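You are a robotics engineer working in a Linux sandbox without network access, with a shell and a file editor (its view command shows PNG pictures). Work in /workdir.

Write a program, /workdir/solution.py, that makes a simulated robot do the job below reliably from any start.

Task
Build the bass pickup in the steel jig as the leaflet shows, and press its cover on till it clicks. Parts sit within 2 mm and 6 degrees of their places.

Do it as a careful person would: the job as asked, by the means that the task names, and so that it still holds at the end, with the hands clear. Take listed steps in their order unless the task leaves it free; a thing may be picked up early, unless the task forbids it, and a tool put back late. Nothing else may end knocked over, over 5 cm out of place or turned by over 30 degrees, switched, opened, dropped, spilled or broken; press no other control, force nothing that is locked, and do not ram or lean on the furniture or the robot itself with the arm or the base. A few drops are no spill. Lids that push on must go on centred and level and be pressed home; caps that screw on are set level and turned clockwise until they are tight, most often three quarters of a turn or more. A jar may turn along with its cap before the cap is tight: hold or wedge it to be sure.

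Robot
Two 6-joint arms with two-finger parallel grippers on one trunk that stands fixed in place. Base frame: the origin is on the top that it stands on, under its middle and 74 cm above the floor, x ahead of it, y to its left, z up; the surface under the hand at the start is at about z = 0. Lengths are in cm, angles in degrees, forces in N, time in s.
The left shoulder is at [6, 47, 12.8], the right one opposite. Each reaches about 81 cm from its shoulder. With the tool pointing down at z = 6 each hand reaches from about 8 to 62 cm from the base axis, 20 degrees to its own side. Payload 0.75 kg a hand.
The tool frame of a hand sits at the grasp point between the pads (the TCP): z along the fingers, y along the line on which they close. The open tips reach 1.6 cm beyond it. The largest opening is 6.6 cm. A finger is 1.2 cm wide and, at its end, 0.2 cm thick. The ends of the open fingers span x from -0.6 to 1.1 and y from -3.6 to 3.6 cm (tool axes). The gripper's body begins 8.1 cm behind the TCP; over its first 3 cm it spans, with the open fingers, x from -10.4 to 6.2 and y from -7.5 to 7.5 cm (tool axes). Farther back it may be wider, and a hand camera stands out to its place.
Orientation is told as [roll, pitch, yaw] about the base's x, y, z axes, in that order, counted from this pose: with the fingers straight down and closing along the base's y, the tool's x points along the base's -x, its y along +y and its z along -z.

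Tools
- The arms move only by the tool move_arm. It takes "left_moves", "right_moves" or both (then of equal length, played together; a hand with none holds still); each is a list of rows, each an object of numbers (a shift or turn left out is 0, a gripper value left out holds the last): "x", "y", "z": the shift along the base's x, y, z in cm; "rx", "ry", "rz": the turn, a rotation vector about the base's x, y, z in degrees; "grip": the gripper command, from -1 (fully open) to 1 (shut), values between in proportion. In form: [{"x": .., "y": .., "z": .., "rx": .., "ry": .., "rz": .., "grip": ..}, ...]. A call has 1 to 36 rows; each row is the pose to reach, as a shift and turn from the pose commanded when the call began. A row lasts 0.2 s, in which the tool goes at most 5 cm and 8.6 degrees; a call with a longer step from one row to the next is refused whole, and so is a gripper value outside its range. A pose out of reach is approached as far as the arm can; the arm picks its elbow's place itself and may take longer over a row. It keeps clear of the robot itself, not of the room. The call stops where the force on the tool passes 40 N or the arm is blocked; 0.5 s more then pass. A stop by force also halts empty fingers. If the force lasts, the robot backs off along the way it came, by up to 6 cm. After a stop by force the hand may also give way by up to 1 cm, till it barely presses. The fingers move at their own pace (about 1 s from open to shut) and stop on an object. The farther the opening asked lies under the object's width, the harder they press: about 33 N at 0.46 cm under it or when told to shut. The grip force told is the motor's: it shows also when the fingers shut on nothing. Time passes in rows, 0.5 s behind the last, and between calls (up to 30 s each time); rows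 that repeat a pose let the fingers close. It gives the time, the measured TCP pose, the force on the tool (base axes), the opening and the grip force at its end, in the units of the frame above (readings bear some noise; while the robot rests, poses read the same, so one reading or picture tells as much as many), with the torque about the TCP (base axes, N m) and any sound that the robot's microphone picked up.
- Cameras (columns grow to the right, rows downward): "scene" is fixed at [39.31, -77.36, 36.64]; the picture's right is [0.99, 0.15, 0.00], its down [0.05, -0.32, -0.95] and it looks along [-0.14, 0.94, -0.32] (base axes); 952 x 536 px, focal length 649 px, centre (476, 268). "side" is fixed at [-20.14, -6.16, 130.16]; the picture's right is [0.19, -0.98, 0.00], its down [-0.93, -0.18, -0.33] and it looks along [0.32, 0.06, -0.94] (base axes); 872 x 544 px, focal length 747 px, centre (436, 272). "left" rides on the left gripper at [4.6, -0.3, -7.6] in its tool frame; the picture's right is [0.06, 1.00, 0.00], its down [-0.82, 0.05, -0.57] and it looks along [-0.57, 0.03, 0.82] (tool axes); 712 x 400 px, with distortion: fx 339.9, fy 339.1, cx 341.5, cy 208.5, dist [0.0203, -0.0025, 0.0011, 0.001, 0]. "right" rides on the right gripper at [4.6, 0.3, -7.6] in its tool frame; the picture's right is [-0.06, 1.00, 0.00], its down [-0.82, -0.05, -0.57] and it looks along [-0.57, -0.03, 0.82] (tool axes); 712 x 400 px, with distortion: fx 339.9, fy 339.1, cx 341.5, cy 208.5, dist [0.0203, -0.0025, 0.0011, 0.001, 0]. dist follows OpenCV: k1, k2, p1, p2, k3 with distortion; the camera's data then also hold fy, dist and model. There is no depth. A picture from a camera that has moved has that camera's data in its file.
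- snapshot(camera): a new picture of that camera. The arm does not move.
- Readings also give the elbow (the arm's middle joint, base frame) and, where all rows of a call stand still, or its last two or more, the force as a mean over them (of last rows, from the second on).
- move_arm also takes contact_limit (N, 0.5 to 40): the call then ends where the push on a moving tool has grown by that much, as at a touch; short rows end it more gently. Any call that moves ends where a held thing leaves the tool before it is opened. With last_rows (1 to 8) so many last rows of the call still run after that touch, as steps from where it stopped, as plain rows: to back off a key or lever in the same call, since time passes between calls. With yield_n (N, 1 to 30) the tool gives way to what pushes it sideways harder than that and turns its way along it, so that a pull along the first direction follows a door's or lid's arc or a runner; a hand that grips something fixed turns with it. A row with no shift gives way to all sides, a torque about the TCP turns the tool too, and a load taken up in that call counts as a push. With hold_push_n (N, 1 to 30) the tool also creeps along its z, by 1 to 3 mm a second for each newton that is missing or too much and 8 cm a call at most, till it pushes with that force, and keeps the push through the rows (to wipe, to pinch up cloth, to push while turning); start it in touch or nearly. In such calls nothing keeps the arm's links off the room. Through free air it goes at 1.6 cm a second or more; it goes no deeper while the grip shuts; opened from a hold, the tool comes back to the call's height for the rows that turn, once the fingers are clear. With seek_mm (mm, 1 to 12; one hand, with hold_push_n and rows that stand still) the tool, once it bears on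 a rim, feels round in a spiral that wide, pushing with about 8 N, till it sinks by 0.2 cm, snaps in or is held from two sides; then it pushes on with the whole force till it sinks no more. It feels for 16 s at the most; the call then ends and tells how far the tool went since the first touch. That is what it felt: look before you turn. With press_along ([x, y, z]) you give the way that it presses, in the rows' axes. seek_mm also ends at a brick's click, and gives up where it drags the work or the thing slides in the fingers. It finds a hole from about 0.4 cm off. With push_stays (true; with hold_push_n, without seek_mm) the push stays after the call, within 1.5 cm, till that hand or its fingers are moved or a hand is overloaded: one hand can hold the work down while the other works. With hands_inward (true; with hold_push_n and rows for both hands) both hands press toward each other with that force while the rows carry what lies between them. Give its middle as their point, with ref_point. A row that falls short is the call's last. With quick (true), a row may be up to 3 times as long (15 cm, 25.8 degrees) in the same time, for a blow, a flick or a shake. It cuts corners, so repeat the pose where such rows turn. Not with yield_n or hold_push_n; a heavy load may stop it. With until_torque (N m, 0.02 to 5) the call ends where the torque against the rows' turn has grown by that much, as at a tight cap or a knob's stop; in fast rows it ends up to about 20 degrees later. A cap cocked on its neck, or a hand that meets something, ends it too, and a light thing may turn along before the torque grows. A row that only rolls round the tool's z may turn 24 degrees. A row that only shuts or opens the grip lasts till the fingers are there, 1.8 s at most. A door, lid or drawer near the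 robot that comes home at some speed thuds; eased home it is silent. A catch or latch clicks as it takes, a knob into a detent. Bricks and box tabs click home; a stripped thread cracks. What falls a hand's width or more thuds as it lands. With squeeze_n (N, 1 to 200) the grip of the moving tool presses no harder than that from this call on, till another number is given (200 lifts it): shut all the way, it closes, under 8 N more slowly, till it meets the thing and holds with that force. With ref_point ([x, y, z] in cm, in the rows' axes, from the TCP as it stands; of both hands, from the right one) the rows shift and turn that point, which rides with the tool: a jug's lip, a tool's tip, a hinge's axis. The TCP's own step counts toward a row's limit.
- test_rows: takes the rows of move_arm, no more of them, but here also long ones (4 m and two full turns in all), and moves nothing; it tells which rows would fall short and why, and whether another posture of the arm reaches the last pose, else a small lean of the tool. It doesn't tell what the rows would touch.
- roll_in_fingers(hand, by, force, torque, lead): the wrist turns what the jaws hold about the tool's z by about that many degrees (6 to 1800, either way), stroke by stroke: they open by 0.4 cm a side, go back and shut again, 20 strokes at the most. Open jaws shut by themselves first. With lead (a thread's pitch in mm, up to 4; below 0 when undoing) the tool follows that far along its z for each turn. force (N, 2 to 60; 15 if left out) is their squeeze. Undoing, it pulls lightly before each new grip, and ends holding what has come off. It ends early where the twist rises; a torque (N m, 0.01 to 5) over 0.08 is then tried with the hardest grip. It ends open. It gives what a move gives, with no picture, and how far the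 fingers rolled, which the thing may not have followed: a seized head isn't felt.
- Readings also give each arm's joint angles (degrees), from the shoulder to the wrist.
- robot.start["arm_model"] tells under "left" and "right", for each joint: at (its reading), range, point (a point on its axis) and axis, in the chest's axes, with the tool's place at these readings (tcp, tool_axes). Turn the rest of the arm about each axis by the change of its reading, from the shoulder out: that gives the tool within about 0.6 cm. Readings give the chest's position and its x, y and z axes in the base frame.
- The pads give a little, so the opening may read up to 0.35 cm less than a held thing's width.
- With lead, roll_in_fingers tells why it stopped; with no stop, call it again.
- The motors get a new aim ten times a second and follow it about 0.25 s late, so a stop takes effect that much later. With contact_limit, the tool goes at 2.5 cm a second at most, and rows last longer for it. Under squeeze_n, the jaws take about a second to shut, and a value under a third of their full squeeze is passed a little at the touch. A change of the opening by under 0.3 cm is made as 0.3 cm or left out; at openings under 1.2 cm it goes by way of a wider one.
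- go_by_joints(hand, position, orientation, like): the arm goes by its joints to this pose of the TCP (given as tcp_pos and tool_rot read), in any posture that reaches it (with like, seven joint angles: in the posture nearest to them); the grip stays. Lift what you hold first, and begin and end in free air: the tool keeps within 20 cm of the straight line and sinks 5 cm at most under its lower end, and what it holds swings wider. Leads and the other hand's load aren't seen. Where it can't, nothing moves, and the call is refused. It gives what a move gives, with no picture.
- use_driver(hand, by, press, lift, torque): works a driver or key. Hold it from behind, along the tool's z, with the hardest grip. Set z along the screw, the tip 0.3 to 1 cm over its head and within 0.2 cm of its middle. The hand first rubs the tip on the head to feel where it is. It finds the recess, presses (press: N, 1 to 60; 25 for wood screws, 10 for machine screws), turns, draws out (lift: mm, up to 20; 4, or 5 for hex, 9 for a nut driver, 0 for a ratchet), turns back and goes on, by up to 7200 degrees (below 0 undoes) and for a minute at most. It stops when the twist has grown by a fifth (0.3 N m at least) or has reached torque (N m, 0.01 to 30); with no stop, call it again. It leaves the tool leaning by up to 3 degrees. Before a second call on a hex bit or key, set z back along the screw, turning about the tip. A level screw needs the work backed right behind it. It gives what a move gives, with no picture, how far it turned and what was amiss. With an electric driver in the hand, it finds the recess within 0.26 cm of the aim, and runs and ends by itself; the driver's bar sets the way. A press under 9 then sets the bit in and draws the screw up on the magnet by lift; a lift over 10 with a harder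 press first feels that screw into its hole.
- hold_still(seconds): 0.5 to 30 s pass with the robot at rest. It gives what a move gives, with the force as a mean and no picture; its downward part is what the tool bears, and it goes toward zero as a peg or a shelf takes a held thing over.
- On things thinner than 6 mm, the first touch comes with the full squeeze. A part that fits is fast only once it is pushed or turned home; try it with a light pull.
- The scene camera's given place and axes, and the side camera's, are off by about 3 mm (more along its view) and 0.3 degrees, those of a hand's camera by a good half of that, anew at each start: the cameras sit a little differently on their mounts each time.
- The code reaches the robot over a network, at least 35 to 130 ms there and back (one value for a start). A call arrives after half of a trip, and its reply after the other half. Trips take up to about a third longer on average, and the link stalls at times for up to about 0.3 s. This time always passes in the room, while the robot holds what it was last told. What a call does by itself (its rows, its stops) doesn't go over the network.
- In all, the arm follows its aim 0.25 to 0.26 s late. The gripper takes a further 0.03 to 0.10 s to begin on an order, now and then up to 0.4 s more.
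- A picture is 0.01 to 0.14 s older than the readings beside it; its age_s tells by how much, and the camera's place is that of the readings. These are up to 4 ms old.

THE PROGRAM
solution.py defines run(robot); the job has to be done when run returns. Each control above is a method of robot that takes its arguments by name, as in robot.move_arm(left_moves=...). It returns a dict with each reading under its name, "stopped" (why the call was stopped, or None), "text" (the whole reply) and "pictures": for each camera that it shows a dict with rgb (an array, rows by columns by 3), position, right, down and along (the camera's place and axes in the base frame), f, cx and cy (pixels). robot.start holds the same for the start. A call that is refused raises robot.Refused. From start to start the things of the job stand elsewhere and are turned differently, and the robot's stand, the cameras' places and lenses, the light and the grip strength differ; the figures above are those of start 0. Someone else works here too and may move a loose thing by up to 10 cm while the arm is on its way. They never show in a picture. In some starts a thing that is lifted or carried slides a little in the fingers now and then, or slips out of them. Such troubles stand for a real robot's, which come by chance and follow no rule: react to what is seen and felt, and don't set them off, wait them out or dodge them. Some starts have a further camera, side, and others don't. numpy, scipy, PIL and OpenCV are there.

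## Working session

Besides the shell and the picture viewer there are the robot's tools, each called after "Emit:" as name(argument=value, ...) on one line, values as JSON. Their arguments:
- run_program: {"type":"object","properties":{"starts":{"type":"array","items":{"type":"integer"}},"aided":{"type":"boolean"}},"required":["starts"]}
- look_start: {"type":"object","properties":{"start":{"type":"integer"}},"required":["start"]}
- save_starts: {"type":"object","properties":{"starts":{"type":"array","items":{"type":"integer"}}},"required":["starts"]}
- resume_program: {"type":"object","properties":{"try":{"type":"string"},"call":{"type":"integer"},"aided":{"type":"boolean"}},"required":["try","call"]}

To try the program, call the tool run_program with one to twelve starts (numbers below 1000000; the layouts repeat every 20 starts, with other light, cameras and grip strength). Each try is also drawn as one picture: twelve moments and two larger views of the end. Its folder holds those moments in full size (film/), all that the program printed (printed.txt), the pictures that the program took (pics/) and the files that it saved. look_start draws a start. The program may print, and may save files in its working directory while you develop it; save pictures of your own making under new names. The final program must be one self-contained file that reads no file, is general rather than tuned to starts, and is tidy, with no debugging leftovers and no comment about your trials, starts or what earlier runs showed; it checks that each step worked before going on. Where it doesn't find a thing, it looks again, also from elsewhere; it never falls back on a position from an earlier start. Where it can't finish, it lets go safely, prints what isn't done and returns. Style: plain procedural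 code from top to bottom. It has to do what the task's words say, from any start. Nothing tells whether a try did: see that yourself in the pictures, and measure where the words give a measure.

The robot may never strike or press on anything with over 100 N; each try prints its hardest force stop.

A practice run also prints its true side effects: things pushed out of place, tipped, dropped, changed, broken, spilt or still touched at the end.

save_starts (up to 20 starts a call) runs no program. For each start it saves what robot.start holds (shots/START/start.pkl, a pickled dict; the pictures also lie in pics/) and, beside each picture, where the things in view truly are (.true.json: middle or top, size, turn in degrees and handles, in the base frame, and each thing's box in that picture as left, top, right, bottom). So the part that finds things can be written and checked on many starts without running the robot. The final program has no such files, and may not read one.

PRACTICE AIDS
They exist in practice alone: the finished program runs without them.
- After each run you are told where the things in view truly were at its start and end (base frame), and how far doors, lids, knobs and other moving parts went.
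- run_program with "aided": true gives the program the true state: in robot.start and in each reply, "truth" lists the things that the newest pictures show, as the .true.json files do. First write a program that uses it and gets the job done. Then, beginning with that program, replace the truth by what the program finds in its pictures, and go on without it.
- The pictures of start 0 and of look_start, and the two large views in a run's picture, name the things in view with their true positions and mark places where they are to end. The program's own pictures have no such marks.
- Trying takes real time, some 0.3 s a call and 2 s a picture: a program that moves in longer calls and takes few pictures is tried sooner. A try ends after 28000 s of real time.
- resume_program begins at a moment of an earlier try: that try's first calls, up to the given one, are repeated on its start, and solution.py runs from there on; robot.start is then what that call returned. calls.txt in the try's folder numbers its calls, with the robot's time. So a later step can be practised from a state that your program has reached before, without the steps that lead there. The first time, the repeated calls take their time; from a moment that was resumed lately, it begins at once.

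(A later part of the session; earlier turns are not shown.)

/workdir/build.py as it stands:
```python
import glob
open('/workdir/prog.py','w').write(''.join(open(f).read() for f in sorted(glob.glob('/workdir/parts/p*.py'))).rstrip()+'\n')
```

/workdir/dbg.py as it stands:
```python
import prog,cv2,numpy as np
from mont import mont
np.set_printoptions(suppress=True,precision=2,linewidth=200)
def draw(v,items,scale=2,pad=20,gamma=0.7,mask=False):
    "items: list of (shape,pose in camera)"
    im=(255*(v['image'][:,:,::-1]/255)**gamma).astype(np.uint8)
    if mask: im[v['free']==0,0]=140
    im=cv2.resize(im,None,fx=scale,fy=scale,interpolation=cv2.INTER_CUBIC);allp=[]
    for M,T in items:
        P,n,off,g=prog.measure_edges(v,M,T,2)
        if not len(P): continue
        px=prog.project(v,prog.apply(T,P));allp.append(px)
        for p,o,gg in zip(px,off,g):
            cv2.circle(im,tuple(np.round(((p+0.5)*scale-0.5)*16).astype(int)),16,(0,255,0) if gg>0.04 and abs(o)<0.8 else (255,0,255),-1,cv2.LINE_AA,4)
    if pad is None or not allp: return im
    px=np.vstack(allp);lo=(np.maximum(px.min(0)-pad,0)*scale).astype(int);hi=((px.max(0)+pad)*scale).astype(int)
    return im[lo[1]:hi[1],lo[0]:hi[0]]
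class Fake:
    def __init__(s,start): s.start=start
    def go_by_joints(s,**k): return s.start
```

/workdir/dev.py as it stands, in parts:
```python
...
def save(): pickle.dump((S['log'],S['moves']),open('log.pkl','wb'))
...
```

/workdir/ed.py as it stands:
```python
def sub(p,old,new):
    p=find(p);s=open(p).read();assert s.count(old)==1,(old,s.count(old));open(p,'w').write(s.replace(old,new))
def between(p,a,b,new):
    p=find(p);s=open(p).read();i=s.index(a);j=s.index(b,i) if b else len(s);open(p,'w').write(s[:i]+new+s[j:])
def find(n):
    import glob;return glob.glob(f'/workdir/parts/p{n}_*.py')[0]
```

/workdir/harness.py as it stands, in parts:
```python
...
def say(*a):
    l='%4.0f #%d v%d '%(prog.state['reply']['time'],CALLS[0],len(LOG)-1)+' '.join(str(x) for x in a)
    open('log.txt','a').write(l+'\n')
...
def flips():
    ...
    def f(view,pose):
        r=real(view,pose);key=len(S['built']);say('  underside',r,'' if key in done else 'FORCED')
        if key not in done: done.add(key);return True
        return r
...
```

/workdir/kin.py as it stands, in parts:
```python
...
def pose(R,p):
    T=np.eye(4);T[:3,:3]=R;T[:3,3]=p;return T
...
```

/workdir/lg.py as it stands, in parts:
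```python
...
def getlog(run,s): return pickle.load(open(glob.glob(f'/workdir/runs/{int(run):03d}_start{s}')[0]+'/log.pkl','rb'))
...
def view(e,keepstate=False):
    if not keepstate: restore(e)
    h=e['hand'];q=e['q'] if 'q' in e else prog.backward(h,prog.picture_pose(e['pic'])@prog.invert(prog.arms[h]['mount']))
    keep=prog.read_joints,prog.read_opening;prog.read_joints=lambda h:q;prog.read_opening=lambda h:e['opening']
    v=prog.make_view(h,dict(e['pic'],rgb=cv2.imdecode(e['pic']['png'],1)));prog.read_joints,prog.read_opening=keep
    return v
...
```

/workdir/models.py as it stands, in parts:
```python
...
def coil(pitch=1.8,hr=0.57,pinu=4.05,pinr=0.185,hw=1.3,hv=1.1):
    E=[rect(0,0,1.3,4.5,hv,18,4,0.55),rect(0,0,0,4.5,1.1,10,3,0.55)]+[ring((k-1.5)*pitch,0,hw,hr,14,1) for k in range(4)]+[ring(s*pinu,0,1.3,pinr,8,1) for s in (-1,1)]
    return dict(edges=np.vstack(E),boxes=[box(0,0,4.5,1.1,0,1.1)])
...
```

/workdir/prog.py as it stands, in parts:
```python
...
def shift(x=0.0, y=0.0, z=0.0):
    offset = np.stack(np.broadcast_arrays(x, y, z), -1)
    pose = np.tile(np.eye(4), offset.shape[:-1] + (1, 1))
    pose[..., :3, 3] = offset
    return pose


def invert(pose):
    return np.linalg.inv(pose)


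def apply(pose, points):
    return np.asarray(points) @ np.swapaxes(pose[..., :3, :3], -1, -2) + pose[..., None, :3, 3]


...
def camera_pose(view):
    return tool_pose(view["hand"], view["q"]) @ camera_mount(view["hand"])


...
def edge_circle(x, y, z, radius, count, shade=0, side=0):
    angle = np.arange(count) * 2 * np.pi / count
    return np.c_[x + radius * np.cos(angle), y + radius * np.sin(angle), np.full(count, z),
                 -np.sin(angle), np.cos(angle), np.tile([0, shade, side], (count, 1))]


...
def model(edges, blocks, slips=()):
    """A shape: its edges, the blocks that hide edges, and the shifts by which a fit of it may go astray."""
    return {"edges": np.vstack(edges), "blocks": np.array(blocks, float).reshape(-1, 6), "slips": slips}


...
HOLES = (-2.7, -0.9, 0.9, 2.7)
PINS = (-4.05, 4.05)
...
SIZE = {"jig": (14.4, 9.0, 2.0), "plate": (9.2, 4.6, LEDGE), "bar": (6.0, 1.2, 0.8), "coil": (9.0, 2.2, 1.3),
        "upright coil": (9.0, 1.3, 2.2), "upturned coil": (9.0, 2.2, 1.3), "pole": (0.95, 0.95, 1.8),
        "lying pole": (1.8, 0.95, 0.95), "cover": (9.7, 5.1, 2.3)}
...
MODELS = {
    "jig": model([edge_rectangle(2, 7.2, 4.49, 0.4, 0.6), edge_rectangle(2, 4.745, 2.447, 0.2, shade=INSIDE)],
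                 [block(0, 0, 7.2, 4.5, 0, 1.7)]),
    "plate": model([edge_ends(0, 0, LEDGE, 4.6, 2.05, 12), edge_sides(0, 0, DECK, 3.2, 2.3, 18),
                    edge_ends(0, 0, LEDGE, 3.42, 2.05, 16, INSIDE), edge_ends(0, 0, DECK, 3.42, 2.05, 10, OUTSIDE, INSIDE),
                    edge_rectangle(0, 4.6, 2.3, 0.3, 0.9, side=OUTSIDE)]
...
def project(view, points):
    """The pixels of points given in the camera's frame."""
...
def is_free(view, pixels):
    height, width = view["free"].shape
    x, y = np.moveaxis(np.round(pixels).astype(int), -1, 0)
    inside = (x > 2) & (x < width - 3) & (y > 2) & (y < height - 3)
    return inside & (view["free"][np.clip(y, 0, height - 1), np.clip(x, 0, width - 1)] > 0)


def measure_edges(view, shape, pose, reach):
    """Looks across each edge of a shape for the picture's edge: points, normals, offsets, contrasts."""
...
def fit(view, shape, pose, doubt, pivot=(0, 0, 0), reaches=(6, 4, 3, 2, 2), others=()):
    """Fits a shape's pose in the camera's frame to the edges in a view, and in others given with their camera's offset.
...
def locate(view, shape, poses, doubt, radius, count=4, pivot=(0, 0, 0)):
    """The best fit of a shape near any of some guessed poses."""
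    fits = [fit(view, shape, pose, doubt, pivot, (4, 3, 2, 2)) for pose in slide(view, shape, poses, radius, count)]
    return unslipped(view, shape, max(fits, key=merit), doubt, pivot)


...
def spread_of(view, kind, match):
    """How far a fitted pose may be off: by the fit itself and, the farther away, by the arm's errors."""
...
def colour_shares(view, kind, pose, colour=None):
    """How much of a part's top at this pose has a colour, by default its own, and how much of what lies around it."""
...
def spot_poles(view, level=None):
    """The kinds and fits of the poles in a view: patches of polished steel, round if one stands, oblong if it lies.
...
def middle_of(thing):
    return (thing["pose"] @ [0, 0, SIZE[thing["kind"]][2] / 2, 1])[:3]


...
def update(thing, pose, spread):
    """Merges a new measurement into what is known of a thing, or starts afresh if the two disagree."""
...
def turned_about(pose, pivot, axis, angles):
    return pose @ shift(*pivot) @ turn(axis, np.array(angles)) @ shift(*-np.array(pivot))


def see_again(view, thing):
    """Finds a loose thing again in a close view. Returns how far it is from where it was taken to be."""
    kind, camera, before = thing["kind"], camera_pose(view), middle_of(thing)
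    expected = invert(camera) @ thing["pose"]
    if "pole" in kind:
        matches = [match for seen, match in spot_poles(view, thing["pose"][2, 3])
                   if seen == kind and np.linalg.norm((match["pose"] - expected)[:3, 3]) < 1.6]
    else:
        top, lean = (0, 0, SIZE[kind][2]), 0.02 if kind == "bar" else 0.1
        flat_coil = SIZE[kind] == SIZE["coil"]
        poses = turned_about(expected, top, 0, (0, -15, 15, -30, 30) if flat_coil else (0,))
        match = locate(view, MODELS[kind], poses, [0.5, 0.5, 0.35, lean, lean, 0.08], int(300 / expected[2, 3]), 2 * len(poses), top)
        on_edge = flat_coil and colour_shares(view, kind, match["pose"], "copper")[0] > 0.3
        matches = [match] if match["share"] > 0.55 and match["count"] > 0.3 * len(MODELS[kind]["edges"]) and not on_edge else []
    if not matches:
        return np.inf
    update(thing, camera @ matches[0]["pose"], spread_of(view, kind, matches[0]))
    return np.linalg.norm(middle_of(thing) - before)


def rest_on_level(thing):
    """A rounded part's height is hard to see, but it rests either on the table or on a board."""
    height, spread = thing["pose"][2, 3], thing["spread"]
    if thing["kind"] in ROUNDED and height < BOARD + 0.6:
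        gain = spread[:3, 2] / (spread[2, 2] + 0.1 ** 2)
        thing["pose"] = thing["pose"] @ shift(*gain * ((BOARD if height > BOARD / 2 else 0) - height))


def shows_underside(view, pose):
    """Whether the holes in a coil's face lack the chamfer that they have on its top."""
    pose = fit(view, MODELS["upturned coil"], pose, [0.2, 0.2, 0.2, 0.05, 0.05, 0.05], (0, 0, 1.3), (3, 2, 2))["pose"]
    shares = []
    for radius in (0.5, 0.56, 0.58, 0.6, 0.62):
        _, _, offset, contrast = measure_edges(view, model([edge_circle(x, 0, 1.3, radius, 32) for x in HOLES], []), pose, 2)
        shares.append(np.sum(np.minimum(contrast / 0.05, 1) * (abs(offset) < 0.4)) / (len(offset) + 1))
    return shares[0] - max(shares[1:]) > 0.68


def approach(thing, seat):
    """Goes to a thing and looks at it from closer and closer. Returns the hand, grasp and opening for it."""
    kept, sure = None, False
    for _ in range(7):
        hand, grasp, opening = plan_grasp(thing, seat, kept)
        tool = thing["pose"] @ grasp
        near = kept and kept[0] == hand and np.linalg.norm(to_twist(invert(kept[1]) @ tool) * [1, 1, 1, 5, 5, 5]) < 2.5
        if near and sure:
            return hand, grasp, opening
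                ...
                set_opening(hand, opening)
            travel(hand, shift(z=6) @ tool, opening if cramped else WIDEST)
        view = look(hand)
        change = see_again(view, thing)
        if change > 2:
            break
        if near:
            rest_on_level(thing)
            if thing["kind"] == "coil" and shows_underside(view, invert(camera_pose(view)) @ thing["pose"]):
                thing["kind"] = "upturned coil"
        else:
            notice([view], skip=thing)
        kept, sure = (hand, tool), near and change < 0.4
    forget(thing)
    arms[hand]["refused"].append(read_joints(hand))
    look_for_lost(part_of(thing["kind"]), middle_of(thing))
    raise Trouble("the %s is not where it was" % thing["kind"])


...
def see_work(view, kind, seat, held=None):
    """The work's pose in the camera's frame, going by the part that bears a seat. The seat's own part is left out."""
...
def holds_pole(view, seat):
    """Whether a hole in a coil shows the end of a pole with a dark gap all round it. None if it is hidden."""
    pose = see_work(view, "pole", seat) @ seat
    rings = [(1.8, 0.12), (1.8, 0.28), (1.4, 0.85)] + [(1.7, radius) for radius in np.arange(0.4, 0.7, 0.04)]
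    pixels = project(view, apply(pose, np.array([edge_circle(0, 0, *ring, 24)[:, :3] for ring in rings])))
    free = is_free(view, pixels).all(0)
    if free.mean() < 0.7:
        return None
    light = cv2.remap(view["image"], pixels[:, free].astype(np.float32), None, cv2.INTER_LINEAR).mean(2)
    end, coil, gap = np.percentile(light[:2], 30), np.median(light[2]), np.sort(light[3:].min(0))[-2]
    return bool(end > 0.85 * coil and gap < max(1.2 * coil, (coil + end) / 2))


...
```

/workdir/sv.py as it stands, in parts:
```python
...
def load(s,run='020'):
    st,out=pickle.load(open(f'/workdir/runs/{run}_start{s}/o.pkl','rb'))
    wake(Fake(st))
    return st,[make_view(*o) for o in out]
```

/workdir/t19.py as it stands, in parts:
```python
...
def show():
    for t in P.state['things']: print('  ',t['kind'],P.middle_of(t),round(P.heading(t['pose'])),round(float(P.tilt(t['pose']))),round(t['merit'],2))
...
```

```bash
cd /workdir; for s in 40 41 42 46; do echo == $s; sed -n '/PART coil/,$p' runs/050_start$s/log.txt | grep -E "again|underside|place|TROUBLE|REPLY|SHORT|seated|picked" | cut -c1-170; done
```

```text
== 40
 264 #136 v49   again 0.02 coil [22.81 32.73  1.52] sh 0.95/124 | est-true [-0.1  0.1  0. ] tilt 10/10
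 268 #138 v50   again 0.03 coil [22.8  32.74  1.49] sh 0.93/129 | est-true [-0.1  0.1 -0. ] tilt 11/10
 268 #138 v50   underside False FORCED
 277 #142 v51   again 0.04 upturned coil [22.81 32.74  1.53] sh 0.81/156 | est-true [-0.1  0.1  0. ] tilt 11/10
 281 #144 v52   again inf upturned coil [22.81 32.74  1.53] sh 0.16/95 | est-true [-3.7 -4.5  0.8] tilt 11/0
 288 #148 v54 TROUBLE in approach the upturned coil is not where it was
 296 #151 v55   again 0.11 coil [26.41 37.26  0.64] sh 0.97/124 | est-true [-0.1  0.1 -0.1] tilt 6/0
 300 #153 v56   again 0.03 coil [26.42 37.28  0.62] sh 0.91/124 | est-true [-0.1  0.1 -0.1] tilt 4/0
 300 #153 v56   underside False 
 307 #157 v56  picked left w 2.13 pinch [-1.06  0.    0.93] axis [-0.01  0.   -1.  ] q [ 22.  -6. 140.   7.  49. 130.]
 323 #167 v60  seated coil mm [-0.3 -0.4  0.1] deg [ 0.  0. -0.] sh 0.98/120 | est-true [-0.3  0.1  0.1] tilt 0/0
 339 #172 v61   again 0.09 coil [37.28 13.87  1.24] sh 0.83/137 | est-true [-0.2  0.1  0.1] tilt 21/21
 344 #174 v62   again 0.05 coil [37.29 13.91  1.26] sh 0.86/136 | est-true [-0.2  0.1  0.2] tilt 24/21
 344 #174 v62   underside False FORCED
 352 #179 v62  picked left w 2.16 pinch [-0.04  0.    0.42] axis [-0.  0. -1.] q [  51.   41.   70.  -10.   90. -122.]
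 352 #179 v62  place upturned coil [41.  6.] 90
 379 #188 v63   again 0.14 upturned coil [41.13  5.97  0.68] sh 0.76/158 | est-true [-0.2 -0.  -0. ] tilt 2/0
 383 #190 v64   again 0.22 upturned coil [40.94  5.94  0.58] sh 0.81/122 | est-true [-0.4 -0.1 -0.1] tilt 9/0
 394 #197 v64  picked left w 2.13 pinch [3.47 0.   0.75] axis [-0.58  0.   -0.81] q [32. 29. 99. 54. 43. 86.]
 394 #197 v64  place upturned coil [41.  6.] -90
 424 #207 v65   again 0.48 coil [41.29  5.63  0.71] sh 0.72/137 | est-true [-0.4 -0.1  0. ] tilt 3/180
 428 #209 v66   again 0.09 coil [41.35  5.55  0.72] sh 0.74/136 | est-true [-0.3 -0.1  0. ] tilt 5/180
 428 #209 v66   underside False 
 436 #213 v66  picked left w 2.16 pinch [-0.9   0.    0.93] axis [-0.  0. -1.] q [ 46.  47.  56.   8.  81. -48.]
 458 #225 v70  seated coil mm [0.6 0.3 0.1] deg [0.  0.  0.1] sh 0.95/161 | est-true [-0.3  0.1  0.1] tilt 0/180
== 41
 254 #127 v42   again 0.09 coil [23.11 36.67  1.62] sh 0.82/132 | est-true [-0.2 -0.1  0. ] tilt 3/0
 257 #129 v43   again 0.04 coil [23.11 36.65  1.65] sh 0.73/131 | est-true [-0.2 -0.1  0.1] tilt 5/0
 257 #129 v43   underside False FORCED
 261 #131 v44   again 0.01 upturned coil [23.12 36.65  1.66] sh 0.79/147 | est-true [-0.2 -0.2  0.1] tilt 5/0
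 264 #133 v45   again 0.01 upturned coil [23.13 36.65  1.65] sh 0.82/111 | est-true [-0.2 -0.2  0. ] tilt 5/0
 270 #137 v45  picked left w 2.12 pinch [3.61 0.   0.72] axis [-0.59  0.   -0.81] q [ 27.  18. 116.   3.  82.  -3.]
 270 #137 v45  place upturned coil [29. 42.] -150
 292 #144 v46   again inf coil [29.   42.    0.65] sh 0.36/127 | est-true [ 0.  -0.4 -0. ] tilt 0/180
 303 #149 v48 TROUBLE in approach the coil is not where it was
 309 #151 v49   again 0.06 coil [26.56 20.78  1.69] sh 0.92/125 | est-true [-0.1 -0.1  0.1] tilt 1/0
 313 #153 v50   again 0.07 coil [26.59 20.77  1.63] sh 0.82/124 | est-true [-0.1 -0.1  0. ] tilt 1/0
 313 #153 v50   underside False 
 320 #157 v50  picked left w 2.15 pinch [-1.01  0.    0.93] axis [-0.  0. -1.] q [ 53.   6. 123.  -0.  50.  29.]
 340 #168 v54  seated coil mm [-0.3 -0.7 -0. ] deg [-0.   0.1 -0. ] sh 0.94/118 | est-true [-0.1 -0.2  0. ] tilt 0/0
 346 #170 v55   again 0.14 coil [28.78 42.34  0.91] sh 0.70/124 | est-true [-0.2 -0.1  0.2] tilt 3/180
 350 #172 v56   again 0.14 coil [28.67 42.42  0.93] sh 0.61/127 | est-true [-0.3  0.   0.2] tilt 18/180
 350 #172 v56   underside False FORCED
 355 #174 v57   again 0.36 upturned coil [28.69 42.32  0.58] sh 0.93/158 | est-true [-0.3 -0.1 -0.1] tilt 3/180
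 358 #176 v58   again 0.03 upturned coil [28.68 42.3   0.61] sh 0.93/106 | est-true [-0.3 -0.1 -0.1] tilt 3/180
 368 #183 v58  picked left w 2.1 pinch [3.68 0.   0.77] axis [-0.58  0.   -0.81] q [ -8.  20. 117.  16.  77.  17.]
 368 #183 v58  place upturned coil [41. 42.] 30
 392 #190 v59   again 0.32 coil [41.3  41.91  0.7 ] sh 0.92/121 | est-true [-0.2  0.  -0. ] tilt 0/0
 395 #192 v60   again 0.09 coil [41.33 41.86  0.77] sh 0.89/127 | est-true [-0.2 -0.   0.1] tilt 2/0
 395 #192 v60   underside False 
 402 #196 v60  picked left w 2.15 pinch [-0.93  0.    0.92] axis [ 0.  0. -1.] q [  9.  10. 119.   1.  48.  36.]
 422 #209 v65  seated coil mm [0.  0.5 0.1] deg [-0.  0.  0.] sh 0.97/146 | est-true [-0.1 -0.2  0.1] tilt 0/0
== 42
 264 #137 v48   again 0.04 coil [44.57 22.4   1.67] sh 0.98/125 | est-true [ 0.2 -0.1  0.1] tilt 4/0
 268 #139 v49   again 0.00 coil [44.57 22.39  1.66] sh 0.89/101 | est-true [ 0.2 -0.1  0.1] tilt 3/0
 268 #139 v49   underside False FORCED
 272 #141 v50   again 0.05 upturned coil [44.56 22.41  1.62] sh 0.76/147 | est-true [ 0.2 -0.1  0. ] tilt 3/0
 276 #143 v51   again 0.16 upturned coil [44.43 22.4   1.52] sh 0.85/123 | est-true [ 0.  -0.1 -0.1] tilt 13/0
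 283 #147 v51  picked left w 2.17 pinch [3.58 0.   0.68] axis [-0.59  0.   -0.81] q [ 11.  22. 111.  50.  54.  89.]
 283 #147 v51  place upturned coil [49. 38.] -60
 310 #155 v52   again 0.75 coil [49.75 37.94  0.74] sh 0.60/135 | est-true [ 0.1 -0.1  0. ] tilt 0/180
 314 #157 v53   again 0.14 coil [49.67 37.88  0.83] sh 0.64/138 | est-true [ 0.1 -0.1  0.1] tilt 13/180
 314 #157 v53   underside False 
 321 #161 v53  picked left w 2.14 pinch [-1.04  0.    0.96] axis [ 0.  0. -1.] q [  8.  32.  83.   6.  76. -55.]
 343 #172 v57  seated coil mm [-0.4 -0.7  1.3] deg [-0.4  2.1  0.3] sh 0.94/156 | est-true [ 0.3 -0.1  0.2] tilt 2/180
 348 #174 v58   again 0.14 coil [35.11 23.39  1.65] sh 0.99/128 | est-true [ 0.3 -0.   0.1] tilt 2/0
 352 #176 v59   again 0.06 coil [35.05 23.39  1.66] sh 0.98/129 | est-true [ 0.2 -0.   0.1] tilt 1/0
 352 #176 v59   underside False FORCED
 357 #178 v60   again 0.07 upturned coil [34.98 23.41  1.65] sh 0.76/159 | est-true [0.2 0.  0. ] tilt 2/0
 360 #180 v61   again 0.06 upturned coil [34.96 23.42  1.59] sh 0.81/113 | est-true [ 0.2  0.  -0. ] tilt 2/0
 367 #184 v61  picked left w 2.08 pinch [3.5  0.   0.75] axis [-0.59  0.   -0.81] q [ 13.   9. 130.  53.  48.  67.]
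 367 #184 v61  place upturned coil [41. 40.] 30
 389 #191 v62   again 0.08 coil [40.94 40.05  0.66] sh 0.75/120 | est-true [ 0.2 -0.  -0. ] tilt 0/180
 392 #193 v63   again 0.11 coil [40.92 40.11  0.75] sh 0.74/135 | est-true [0.2 0.  0. ] tilt 10/180
 392 #193 v63   underside False 
 400 #197 v63  picked left w 2.14 pinch [-0.99  0.    0.99] axis [-0.  0. -1.] q [ 16.  15. 111.  -8.  62.  52.]
 454 #237 v80  seated coil mm [ 0.   0.5 -0. ] deg [0.  0.1 0.1] sh 0.75/154 | est-true [ 0.3 -0.1  0. ] tilt 0/180
== 46
 285 #155 v54   again 0.05 coil [25.96 15.64  1.6 ] sh 0.80/132 | est-true [ 0.4 -0.1  0. ] tilt 0/0
 289 #157 v55   again 0.03 coil [25.97 15.65  1.63] sh 0.78/122 | est-true [ 0.4 -0.1  0. ] tilt 0/0
 289 #157 v55   underside False FORCED
 294 #159 v56   again 0.30 upturned coil [26.   15.79  1.89] sh 0.68/81 | est-true [0.4 0.1 0.3] tilt 13/0
 297 #161 v57   again 0.11 upturned coil [26.06 15.7   1.87] sh 0.88/83 | est-true [0.5 0.  0.3] tilt 6/0
 304 #165 v57  picked left w 2.13 pinch [3.53 0.   0.54] axis [ 0.  0. -1.] q [ 62.  16. 108.   2.  63. -91.]
 304 #165 v57  place upturned coil [25. -2.] 90
 338 #178 v58   again 0.11 coil [14.63 26.4   1.57] sh 0.80/132 | est-true [0.4 0.  0.2] tilt 9/9
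 342 #180 v59   again 0.06 coil [14.65 26.44  1.53] sh 0.86/124 | est-true [0.5 0.  0.1] tilt 10/9
 342 #180 v59   underside False 
 350 #185 v59  picked left w 2.13 pinch [0.58 0.   0.92] axis [-0.41  0.   -0.91] q [ 75.  -1. 134.  -7.  62. -31.]
 373 #197 v63  seated coil mm [ 0.2 -0.1  0.2] deg [0. 0. 0.] sh 0.95/163 | est-true [ 0.1 -0.   0.1] tilt 0/0
 377 #199 v64   again 0.10 upturned coil [25.05 -2.02  0.57] sh 0.59/143 | est-true [ 0.3 -0.1 -0.1] tilt 1/0
 381 #201 v65   again 0.05 upturned coil [25.06 -2.04  0.52] sh 0.82/112 | est-true [ 0.3 -0.1 -0.2] tilt 2/0
 389 #206 v65  picked left w 2.1 pinch [3.46 0.   0.73] axis [-0.59  0.   -0.81] q [ 58.  20. 115.  62.  22.  96.]
 389 #206 v65  place upturned coil [27.  0.] -90
 425 #216 v66   again 0.22 coil [27.06  0.18  0.75] sh 0.74/133 | est-true [ 0.3 -0.1  0. ] tilt 13/180
 430 #218 v67   again 0.19 coil [26.92  0.19  0.87] sh 0.69/116 | est-true [ 0.1 -0.1  0.2] tilt 7/180
 430 #218 v67   underside True FORCED
 435 #220 v68   again 0.38 upturned coil [27.1   0.11  0.55] sh 0.98/159 | est-true [ 0.3 -0.2 -0.2] tilt 8/180
 448 #224 v69   again 0.07 upturned coil [27.08  0.16  0.5 ] sh 1.00/75 | est-true [ 0.3 -0.1 -0.2] tilt 9/180
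 452 #226 v70   again 0.30 upturned coil [26.95  0.25  0.76] sh 0.92/82 | est-true [ 0.1 -0.   0.1] tilt 0/180
 465 #230 v71   again 0.11 upturned coil [26.97  0.21  0.67] sh 0.99/159 | est-true [ 0.2 -0.1 -0. ] tilt 1/180
 469 #232 v72   again 0.08 upturned coil [27.04  0.19  0.65] sh 0.93/122 | est-true [ 0.2 -0.1 -0. ] tilt 3/180
 481 #237 v74 TROUBLE in approach the upturned coil is not where it was
 490 #240 v75   again 0.09 coil [27.01  0.2   0.73] sh 0.72/133 | est-true [ 0.2 -0.1  0. ] tilt 7/180
 494 #242 v76   again 0.08 coil [27.02  0.2   0.81] sh 0.70/105 | est-true [ 0.2 -0.1  0.1] tilt 7/180
 494 #242 v76   underside True 
 502 #246 v76  picked left w 2.18 pinch [-0.07  0.    0.68] axis [-0.21  0.   -0.98] q [ 65.  28.  92.   2.  47. 154.]
 502 #246 v76  place upturned coil [27. -6.] 90
 520 #254 v77   again 0.10 upturned coil [27.02 -6.09  0.61] sh 0.97/146 
 524 #256 v78   again 0.05 upturned coil [26.96 -6.09  0.63] sh 0.93/121 
 531 #260 v78  picked left w 2.13 pinch [3.43 0.   0.7 ] axis [-0.59  0.   -0.81] q [ 57.  27. 103.  54.  28. 105.]
 531 #260 v78  place upturned coil [27. -2.] -90
 566 #270 v79   again 0.20 coil [27.15 -2.12  0.71] sh 0.71/126 | est-true [ 0.2 -0.1  0. ] tilt 1/0
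 572 #272 v80   again 0.10 coil [27.24 -2.11  0.67] sh 0.75/119 | est-true [ 0.2 -0.1 -0. ] tilt 2/0
 572 #272 v80   underside False 
 579 #276 v80  picked left w 2.13 pinch [0.49 0.   1.09] axis [-0.28  0.   -0.96] q [ 62.  31.  87.  10.  50. 146.]
 594 #286 v84  seated coil mm [ 0.  -0.5 -0.1] deg [-0.  -0.  -0.1] sh 0.90/109 | est-true [ 0.2 -0.1  0. ] tilt 0/0
```

```bash
cd /workdir; cat > t68.py <<'E'
"collects close coil views with truth"
from lg import *
import re
P=prog
out=[]
for d in sorted(glob.glob('runs/04[5-8]_*')+glob.glob('runs/05*')):
    try: lines=list(open(d+'/log.txt'))
    except FileNotFoundError: continue
    L=None
    for line in lines:
        m=re.match(r'\s*\d+ #\d+ v(\d+)   again (\S+) (upturned )?coil.*tilt \d+/(\d+)',line)
        if not m or m[2]=='inf' or 60<int(m[4])<120: continue
        L=L or pickle.load(open(d+'/log.pkl','rb'))
        e=L[int(m[1])];out.append((d[5:]+':'+m[1],int(m[4])>120,e))
pickle.dump(out,open('tmp/coils.pkl','wb'));print(len(out),sum(o[1] for o in out))
E
python3 t68.py
cat > t69.py <<'E'
from lg import *
P=prog
C=pickle.load(open('tmp/coils.pkl','rb'))
top=(0,0,1.3)
def best(v,shape,pose):
    D=[0.2,0.2,0.3,0.1,0.1,0.05]
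    return max((P.fit(v,shape,p,D,top,(4,3,2,2)) for p in P.turned_about(pose,top,0,(0,-10,10))),key=P.merit)
def photo(v,pose,xs,r1,r2):
    px=P.project(v,P.apply(pose,np.array([np.vstack([P.edge_circle(x,0,1.3,r,32)[:,:3] for x in xs]) for r in (r1,r2)])))
    free=P.is_free(v,px).all(0)
    if free.sum()<10: return np.nan
    I=cv2.remap(v['image'],px[:,free].astype(np.float32),None,cv2.INTER_CUBIC).mean(2)
    return np.mean(abs(np.log((I[0]+10)/(I[1]+10))))
R=[]
for name,up,e in C:
    v=view(e);pose=e['fits'][-1][2]
    a=best(v,P.MODELS['coil'],pose);b=best(v,P.MODELS['upturned coil'],pose)
    sh=[]
    for radius in (0.5, 0.56, 0.58, 0.6, 0.62):
        _, _, offset, contrast = P.measure_edges(v, P.model([P.edge_circle(x, 0, 1.3, radius, 32) for x in P.HOLES], []), b['pose'], 2)
        sh.append(np.sum(np.minimum(contrast / 0.05, 1) * (abs(offset) < 0.4)) / (len(offset) + 1))
    R.append((up,np.linalg.norm(pose[:3,3]),a['share'],b['share'],b['share']-a['share'],sh[0],sh[0]-max(sh[1:]),photo(v,b['pose'],P.HOLES,0.56,0.68),photo(v,b['pose'],P.PINS,0.26,0.38)))
R=np.array(R);np.save('tmp/R.npy',R)
np.set_printoptions(precision=3,suppress=True,linewidth=200)
for (name,up,e),r in zip(C,R):
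    if up: print(name,r[1:])
U=R[R[:,0]==0]
for q in (0,2,10,50,90,98,100): print(q,np.nanpercentile(U[:,1:],q,axis=0))
E
time python3 t69.py
```

```text
164 21
048_start116:115 [16.752  0.767  0.974  0.208  0.969  0.81   0.027  0.331]
048_start116:116 [12.762  0.687  0.927  0.24   0.822  0.587  0.027  0.233]
050_start40:65 [17.204  0.753  0.982  0.229  0.829  0.755  0.035  0.458]
050_start40:66 [13.193  0.779  0.942  0.162  0.767  0.566  0.043  0.387]
050_start41:55 [17.126  0.75   0.96   0.21   0.829  0.781  0.047  0.321]
050_start41:56 [12.827  0.668  0.92   0.251  0.643  0.563  0.052  0.246]
050_start41:57 [17.484  0.728  0.923  0.195  0.682  0.607  0.04   0.392]
050_start41:58 [13.482  0.694  0.93   0.236  0.692  0.633  0.028  0.618]
050_start42:52 [17.15   0.728  0.981  0.253  0.752  0.588  0.041  0.333]
050_start42:53 [12.946  0.659  0.948  0.289  0.853  0.63   0.044  0.249]
050_start42:62 [17.014  0.761  1.     0.239  0.977  0.852  0.044  0.396]
050_start42:63 [13.005  0.748  0.974  0.226  0.837  0.696  0.043  0.277]
050_start46:66 [16.971  0.737  0.938  0.201  0.938  0.917  0.018  0.422]
050_start46:67 [12.677  0.655  0.921  0.266  0.878  0.859  0.018  0.164]
050_start46:68 [17.512  0.731  0.986  0.256  0.775  0.673  0.019  0.561]
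050_start46:69 [15.935  0.777  0.984  0.207  0.885  0.877  0.022  0.366]
050_start46:70 [11.358  0.68   0.925  0.245  0.8    0.772  0.038  0.107]
050_start46:71 [17.466  0.728  0.981  0.253  0.822  0.771  0.017  0.544]
050_start46:72 [13.729  0.724  0.946  0.222  0.784  0.716  0.019  0.672]
050_start46:75 [17.046  0.714  0.938  0.224  0.907  0.877  0.019  0.408]
050_start46:76 [12.914  0.739  0.896  0.157  0.93   0.897  0.021  0.163]
0 [11.858  0.667  0.564 -0.299  0.202 -0.104  0.114  0.017]
2 [12.678  0.727  0.612 -0.236  0.245 -0.061  0.122  0.023]
10 [12.841  0.776  0.672 -0.179  0.355  0.03   0.145  0.033]
50 [15.229  0.894  0.801 -0.091  0.481  0.219  0.234  0.066]
90 [17.234  0.958  0.865 -0.014  0.687  0.373  0.498  0.125]
98 [17.57   0.982  0.906  0.096  0.793  0.557  0.726  0.188]
100 [17.888  1.     0.961  0.148  0.86   0.591  0.807  0.247]
real	0m9.818s
user	0m9.313s
sys	0m0.679s
```

```bash
cd /workdir; python3 - <<'E'
import numpy as np
R=np.load('tmp/R.npy');r=R[:,7]/R[:,8]
print(np.sort(r[R[:,0]==1]).round(2)[-5:],np.sort(r[R[:,0]==0]).round(2)[:10],np.isnan(r).sum())
E
python3 lg.py 50 41 1.1 46 47
```

```text
[0.15 0.16 0.18 0.21 0.36] [0.75 0.81 0.93 0.96 1.03 1.03 1.04 1.07 1.15 1.18] 0
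```

View /workdir/tmp/v.png

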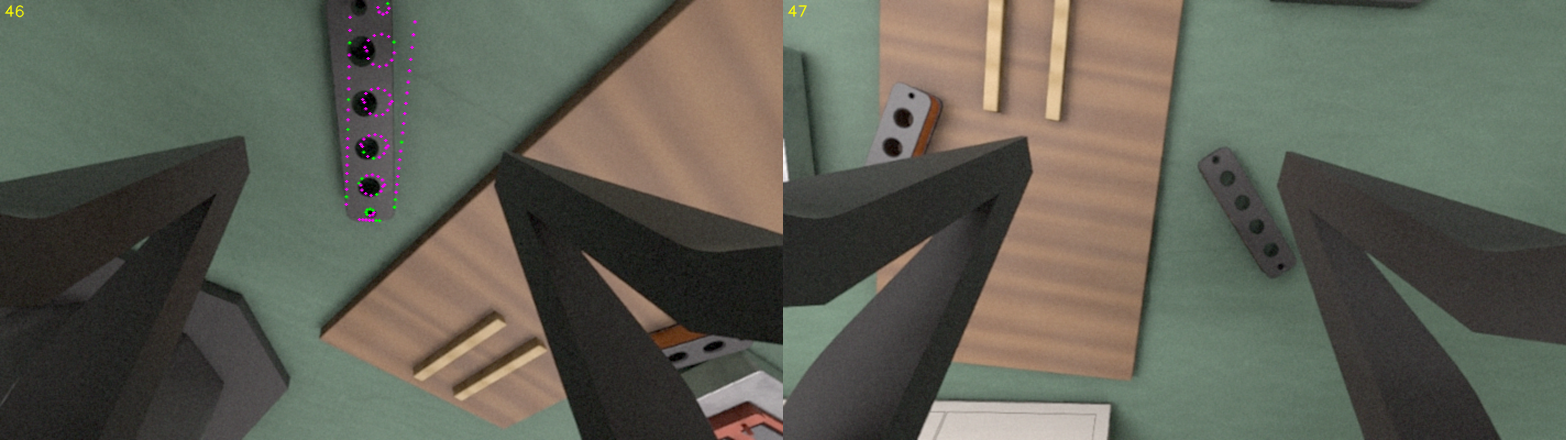

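```bash
cd /workdir; python3 - <<'E'
from ed import *
between(7,'def shows_underside(','def approach(','')
sub(7,'''            if thing["kind"] == "coil" and shows_underside(view, invert(camera_pose(view)) @ thing["pose"]):
                thing["kind"] = "upturned coil"
''','')
between(7,'def see_again(','def rest_on_level(','''def ring_light(view, pose, rings):
    """The brightness along some circles (height, radius) round a pose's axis, wherever all of them show."""
    pixels = project(view, apply(pose, np.array([edge_circle(0, 0, *ring, 24)[:, :3] for ring in rings])))
    light = cv2.remap(view["image"], pixels.astype(np.float32), None, cv2.INTER_LINEAR).mean(2)
    return light[:, is_free(view, pixels).all(0)]


def shows_underside(view, pose):
    """Whether a coil lies upside down. Its pole holes are chamfered on its top, its pin holes on its underside."""
    top, chamfers = (0, 0, 1.3), []
    pose = max((fit(view, MODELS["upturned coil"], guess, [0.2, 0.2, 0.3, 0.1, 0.1, 0.05], top, (4, 3, 2, 2))
                for guess in turned_about(pose, top, 0, (0, -10, 10))), key=merit)["pose"]
    for holes, radius in ((HOLES, 0.56), (PINS, 0.26)):
        rings = [(1.3, radius), (1.3, radius + 0.12)]
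        rim, face = np.log(np.hstack([ring_light(view, pose @ shift(x), rings) for x in holes]) + 10)
        chamfers.append(abs(rim - face).sum() / (len(rim) + 1))
    return chamfers[0] < 0.52 * chamfers[1]


def find_near(view, kind, expected):
    """The fit of a part close to an expected pose in the camera's frame, or None."""
    if "pole" in kind:
        spotted = spot_poles(view, (camera_pose(view) @ expected)[2, 3])
        return next((match for seen, match in spotted
                     if seen == kind and np.linalg.norm((match["pose"] - expected)[:3, 3]) < 1.6), None)
    top, lean, flat_coil = (0, 0, SIZE[kind][2]), 0.02 if kind == "bar" else 0.1, SIZE[kind] == SIZE["coil"]
    poses = turned_about(expected, top, 0, (0, -15, 15, -30, 30) if flat_coil else (0,))
    match = locate(view, MODELS[kind], poses, [0.5, 0.5, 0.35, lean, lean, 0.08],
                   int(300 / expected[2, 3]), 2 * len(poses), top)
    on_edge = flat_coil and colour_shares(view, kind, match["pose"], "copper")[0] > 0.3
    return match if match["share"] > 0.55 and match["count"] > 0.3 * len(MODELS[kind]["edges"]) and not on_edge else None


def see_again(view, thing):
    """Finds a loose thing again in a close view. Returns how far it is from where it was taken to be."""
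    kind, camera, before = thing["kind"], camera_pose(view), middle_of(thing)
    match = find_near(view, kind, invert(camera) @ thing["pose"])
    if match is None:
        return np.inf
    if kind == "coil" and shows_underside(view, match["pose"]):
        thing["kind"] = "upturned coil"
        return see_again(view, thing)
    update(thing, camera @ match["pose"], spread_of(view, kind, match))
    return np.linalg.norm(middle_of(thing) - before)


''')
between(7,'''    pose = see_work(view, "pole", seat) @ seat
    rings =''','''    end, coil, gap =''','''    rings = [(1.8, 0.12), (1.8, 0.28), (1.4, 0.85)] + [(1.7, radius) for radius in np.arange(0.4, 0.7, 0.04)]
    light = ring_light(view, see_work(view, "pole", seat) @ seat, rings)
    if light.shape[1] < 17:
        return None
''')
E
python3 build.py
cat > t70.py <<'E'
from lg import *
P=prog
C=pickle.load(open('tmp/coils.pkl','rb'))
bad=0;cop=[]
for name,up,e in C:
    v=view(e);pose=e['fits'][-1][2]
    m=P.find_near(v,'coil',pose)
    if m is None: print(name,up,'not found');continue
    cop.append(P.colour_shares(v,'coil',m['pose'],'copper')[0])
    if P.shows_underside(v,m['pose'])!=up: print(name,up,'wrong')
print(np.sort(cop)[-8:])
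L=getlog(48,116)
for k in (66,67):
    v=view(L[k]);pose=L[k]['fits'][-1][2];print(P.find_near(v,'coil',pose) is None,P.colour_shares(v,'coil',pose,'copper'))
E
python3 t70.py
```

```text
050_start46:56 False not found
050_start46:70 True not found
[0. 0. 0. 0. 0. 0. 0. 0.]
True [np.float64(0.15151515151515152), np.float64(0.06976744186046512)]
True [np.float64(0.45454545454545453), np.float64(0.018867924528301886)]
```

```bash
cd /workdir; python3 - <<'E'
from ed import *
sub(7,'"copper")[0] > 0.3','"copper")[0] > 0.1')
E
python3 build.py; python3 - <<'E'
s=open('/workdir/harness.py').read()
s=s.replace("""        r=real(view,pose);key=len(S['built']);say('  underside',r,'' if key in done else 'FORCED')
        if key not in done: done.add(key);return True""","""        r=real(view,pose);key=0;say('  underside',r,'' if key in done else 'FORCED')
        if key not in done: done.add(key);return True""")
open('/workdir/harness.py','w').write(s)
E
```

```text
(no output)
```

Emit:
run_program(starts=[43,44,53,56], aided=true)

```text
start 43: the program ran to its end; ended at 446 s after 216 calls; force stops 0; side effects: none; picture: runs/051_start43/film.png
truly, at the start (base frame, cm): base plate middle [32.5, 32.3, 1.7], turned 58.0 degrees; ferrite bar middle [12.2, 23.5, 2.0], turned -90.0 degrees; wound coil middle [20.2, 23.5, 1.6], turned -90.0 degrees; ferrite bar middle [16.8, 23.5, 2.0], turned -90.0 degrees; wound coil middle [25.0, 23.5, 1.6], turned -90.0 degrees; pole piece middle [25.9, -10.9, 1.8], turned 54.0 degrees; pole piece middle [3.4, -21.8, 0.9], turned -176.0 degrees; pole piece middle [8.8, -18.9, 0.9], turned -172.0 degrees; pole piece middle [2.3, -28.8, 0.9], turned 8.0 degrees; pole piece middle [22.3, -24.7, 1.8],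 turned -62.0 degrees; pole piece middle [27.9, -7.2, 0.5], turned -1.0 degrees; pole piece middle [11.6, -9.5, 1.8], turned 22.0 degrees; pole piece middle [27.2, -25.1, 1.8], turned -106.0 degrees; pickup cover middle [33.6, -25.6, 1.8], turned 89.0 degrees; leaflet middle [47.5, 3.0, 13.3], turned -90.0 degrees; coil board middle [22.0, 23.5, 0.8], turned -90.0 degrees
truly, at the end (base frame, cm): base plate middle [20.0, 3.0, 2.6], turned 90.0 degrees; ferrite bar middle [21.1, 3.1, 2.4], turned -90.0 degrees; wound coil middle [21.1, 3.1, 3.5], turned 90.0 degrees; ferrite bar middle [18.8, 3.1, 2.4], turned 90.0 degrees; wound coil middle [18.8, 3.1, 3.5], turned -90.0 degrees; pole piece middle [25.9, -10.9, 1.8], turned 54.0 degrees; pole piece middle [3.4, -21.8, 0.9], turned -176.0 degrees; pole piece middle [8.8, -18.9, 0.9], turned -172.0 degrees; pole piece middle [2.3, -28.8, 0.9], turned 8.0 degrees; pole piece middle [22.3, -24.7, 1.8], turned -62.0 degrees; pole piece middle [27.9, -7.2, 0.5], turned -1.0 degrees; pole piece middle [11.6, -9.5, 1.8], turned 22.0 degrees; pole piece middle [27.2, -25.1, 1.8], turned -106.0 degrees; pickup cover middle [33.6, -25.6, 1.8], turned 89.0 degrees; coil board middle [22.0, 23.5, 0.8], turned -90.0 degrees; pole board middle [23.2, -16.6, 0.7], turned -91.0 degrees
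the coil is not where it was
The pickup is built and its cover has clicked home.
end t 445.9 real 406 built 5 calls 216 pics 66

start 44: the program ran to its end; ended at 455 s after 223 calls; force stops 0; side effects: none; picture: runs/051_start44/film.png
truly, at the start (base frame, cm): base plate middle [26.0, 31.9, 1.8], turned 1.0 degrees; ferrite bar middle [12.2, 23.5, 2.0], turned -90.0 degrees; wound coil middle [28.9, 14.3, 1.3], turned 17.0 degrees; ferrite bar middle [16.8, 23.5, 2.0], turned -90.0 degrees; wound coil middle [25.0, 23.5, 1.6], turned -90.0 degrees; pole piece middle [17.4, -22.2, 1.8], turned 129.0 degrees; pole piece middle [8.6, -28.6, 0.9], turned 4.0 degrees; pole piece middle [4.4, -22.1, 0.9], turned 33.0 degrees; pole piece middle [11.6, -17.0, 1.8], turned -178.0 degrees; pole piece middle [21.6, -14.4, 1.8], turned -82.0 degrees; pole piece middle [28.3, -8.1, 0.5], turned 175.0 degrees; pole piece middle [22.9, -9.6, 1.8], turned -105.0 degrees; pole piece middle [35.2, -21.2, 0.9], turned -64.0 degrees; pickup cover middle [24.6, -20.0, 2.1], turned 1.0 degrees; leaflet middle [46.5, 4.2, 13.3], turned -91.0 degrees; pole board middle [20.4, -17.1, 0.7], turned -95.0 degrees
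truly, at the end (base frame, cm): base plate middle [20.0, 3.0, 2.6], turned -90.0 degrees; ferrite bar middle [21.1, 2.9, 2.4], turned -90.0 degrees; wound coil middle [21.1, 3.0, 3.5], turned 91.0 degrees; ferrite bar middle [18.8, 3.0, 2.4], turned 90.0 degrees; wound coil middle [18.8, 3.0, 3.5], turned -90.0 degrees; pole piece middle [17.4, -22.2, 1.8], turned 129.0 degrees; pole piece middle [8.6, -28.6, 0.9], turned 4.0 degrees; pole piece middle [4.4, -22.1, 0.9], turned 33.0 degrees; pole piece middle [11.6, -17.0, 1.8], turned -178.0 degrees; pole piece middle [21.6, -14.4, 1.8], turned -82.0 degrees; pole piece middle [28.3, -8.1, 0.5], turned 175.0 degrees; pole piece middle [22.9, -9.6, 1.8], turned -105.0 degrees; pole piece middle [35.2, -21.2, 0.9], turned -64.0 degrees; pickup cover middle [24.6, -20.0, 2.1], turned 1.0 degrees; coil board middle [22.0, 23.5, 0.8], turned -90.0 degrees; pole board middle [20.4, -17.1, 0.7], turned -95.0 degrees
the coil is not where it was
The pickup is built and its cover has clicked home.
end t 455.1 real 409 built 5 calls 223 pics 69

start 53: the program ran to its end; ended at 423 s after 225 calls; force stops 0; side effects: none; picture: runs/051_start53/film.png
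truly, at the start (base frame, cm): base plate middle [26.6, 28.1, 1.8], turned -88.0 degrees; ferrite bar middle [8.0, 27.3, 2.0], turned -88.0 degrees; wound coil middle [28.9, 36.9, 1.5], turned -157.0 degrees; ferrite bar middle [12.6, 27.5, 2.0], turned -88.0 degrees; wound coil middle [20.8, 27.8, 1.6], turned -88.0 degrees; pole piece middle [15.8, -21.9, 0.9], turned 131.0 degrees; pole piece middle [0.8, -20.3, 0.9], turned 49.0 degrees; pole piece middle [2.3, -16.7, 0.9], turned -101.0 degrees; pole piece middle [10.3, -25.1, 0.9], turned 7.0 degrees; pole piece middle [16.7, -14.4, 1.8], turned -115.0 degrees; pole piece middle [17.1, -17.8, 1.8], turned -83.0 degrees; pole piece middle [24.3, -20.0, 1.8], turned 41.0 degrees; pole piece middle [15.0, -4.2, 1.8], turned 118.0 degrees; pickup cover middle [24.7, -12.3, 2.1], turned -176.0 degrees; leaflet middle [42.8, 11.1, 13.3], turned -91.0 degrees; pole board middle [17.0, -12.5, 0.7], turned -90.0 degrees
truly, at the end (base frame, cm): base plate middle [15.0, 8.0, 2.6], turned -90.0 degrees; ferrite bar middle [16.1, 8.0, 2.4], turned -90.0 degrees; wound coil middle [16.2, 8.0, 3.5], turned -90.0 degrees; ferrite bar middle [13.9, 8.0, 2.4], turned 90.0 degrees; wound coil middle [13.9, 8.0, 3.5], turned 90.0 degrees; pole piece middle [15.8, -21.9, 0.9], turned 131.0 degrees; pole piece middle [0.8, -20.3, 0.9], turned 49.0 degrees; pole piece middle [2.3, -16.7, 0.9], turned -101.0 degrees; pole piece middle [10.3, -25.1, 0.9], turned 7.0 degrees; pole piece middle [16.7, -14.4, 1.8], turned -115.0 degrees; pole piece middle [17.1, -17.8, 1.8], turned -83.0 degrees; pole piece middle [24.3, -20.0, 1.8], turned 41.0 degrees; pole piece middle [15.0, -4.2, 1.8], turned 118.0 degrees; pickup cover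 middle [24.7, -12.3, 2.1], turned -176.0 degrees; coil board middle [17.8, 27.7, 0.8], turned -88.0 degrees; pole board middle [17.0, -12.5, 0.7], turned -90.0 degrees
the upturned coil is not where it was
the left arm cannot reach there
The pickup is built and its cover has clicked home.
end t 423.2 real 394 built 5 calls 225 pics 76

start 56: the program ran to its end; ended at 534 s after 272 calls; force stops 0; side effects: none; picture: runs/051_start56/film.png
truly, at the start (base frame, cm): base plate middle [25.8, 23.5, 1.8], turned -90.0 degrees; ferrite bar middle [7.2, 23.5, 2.0], turned -90.0 degrees; wound coil middle [30.1, 30.8, 1.5], turned -179.0 degrees; ferrite bar middle [11.8, 23.5, 2.0], turned -90.0 degrees; wound coil middle [18.6, 15.4, 1.6], turned -14.0 degrees; pole piece middle [14.2, -16.6, 1.8], turned -174.0 degrees; pole piece middle [10.0, -32.4, 0.9], turned -32.0 degrees; pole piece middle [2.1, -25.6, 0.9], turned 45.0 degrees; pole piece middle [5.8, -28.7, 0.9], turned 153.0 degrees; pole piece middle [17.9, -13.2, 1.8], turned -151.0 degrees; pole piece middle [17.1, -9.1, 1.8], turned -98.0 degrees; pole piece middle [25.2, -22.4, 1.8], turned -103.0 degrees; pole piece middle [28.2, -22.3, 1.8], turned -157.0 degrees; pickup cover middle [23.6, -15.2, 2.1], turned -87.0 degrees; leaflet middle [42.7, 3.3, 13.3], turned -90.0 degrees; steel pickup jig middle [15.0, 3.0, 1.0], turned -90.0 degrees
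truly, at the end (base frame, cm): base plate middle [15.0, 3.0, 2.6], turned -90.0 degrees; ferrite bar middle [13.8, 3.0, 2.4], turned 90.0 degrees; wound coil middle [13.8, 3.0, 3.5], turned 90.0 degrees; ferrite bar middle [16.1, 3.0, 2.4], turned -90.0 degrees; wound coil middle [16.1, 3.0, 3.5], turned -90.0 degrees; pole piece middle [14.2, -16.6, 1.8], turned -174.0 degrees; pole piece middle [10.0, -32.4, 0.9], turned -32.0 degrees; pole piece middle [2.1, -25.6, 0.9], turned 45.0 degrees; pole piece middle [5.8, -28.7, 0.9], turned 153.0 degrees; pole piece middle [17.9, -13.2, 1.8], turned -151.0 degrees; pole piece middle [17.1, -9.1, 1.8], turned -98.0 degrees; pole piece middle [25.2, -22.4, 1.8], turned -103.0 degrees; pole piece middle [28.2, -22.3, 1.8], turned -157.0 degrees; pickup cover middle [23.6, -15.2, 2.1], turned -87.0 degrees; coil board middle [17.0, 23.5, 0.8], turned -90.0 degrees; pole board middle [17.6, -15.5, 0.7], turned -87.0 degrees
the left arm cannot reach there
The pickup is built and its cover has clicked home.
end t 534.0 real 491 built 5 calls 272 pics 78
```

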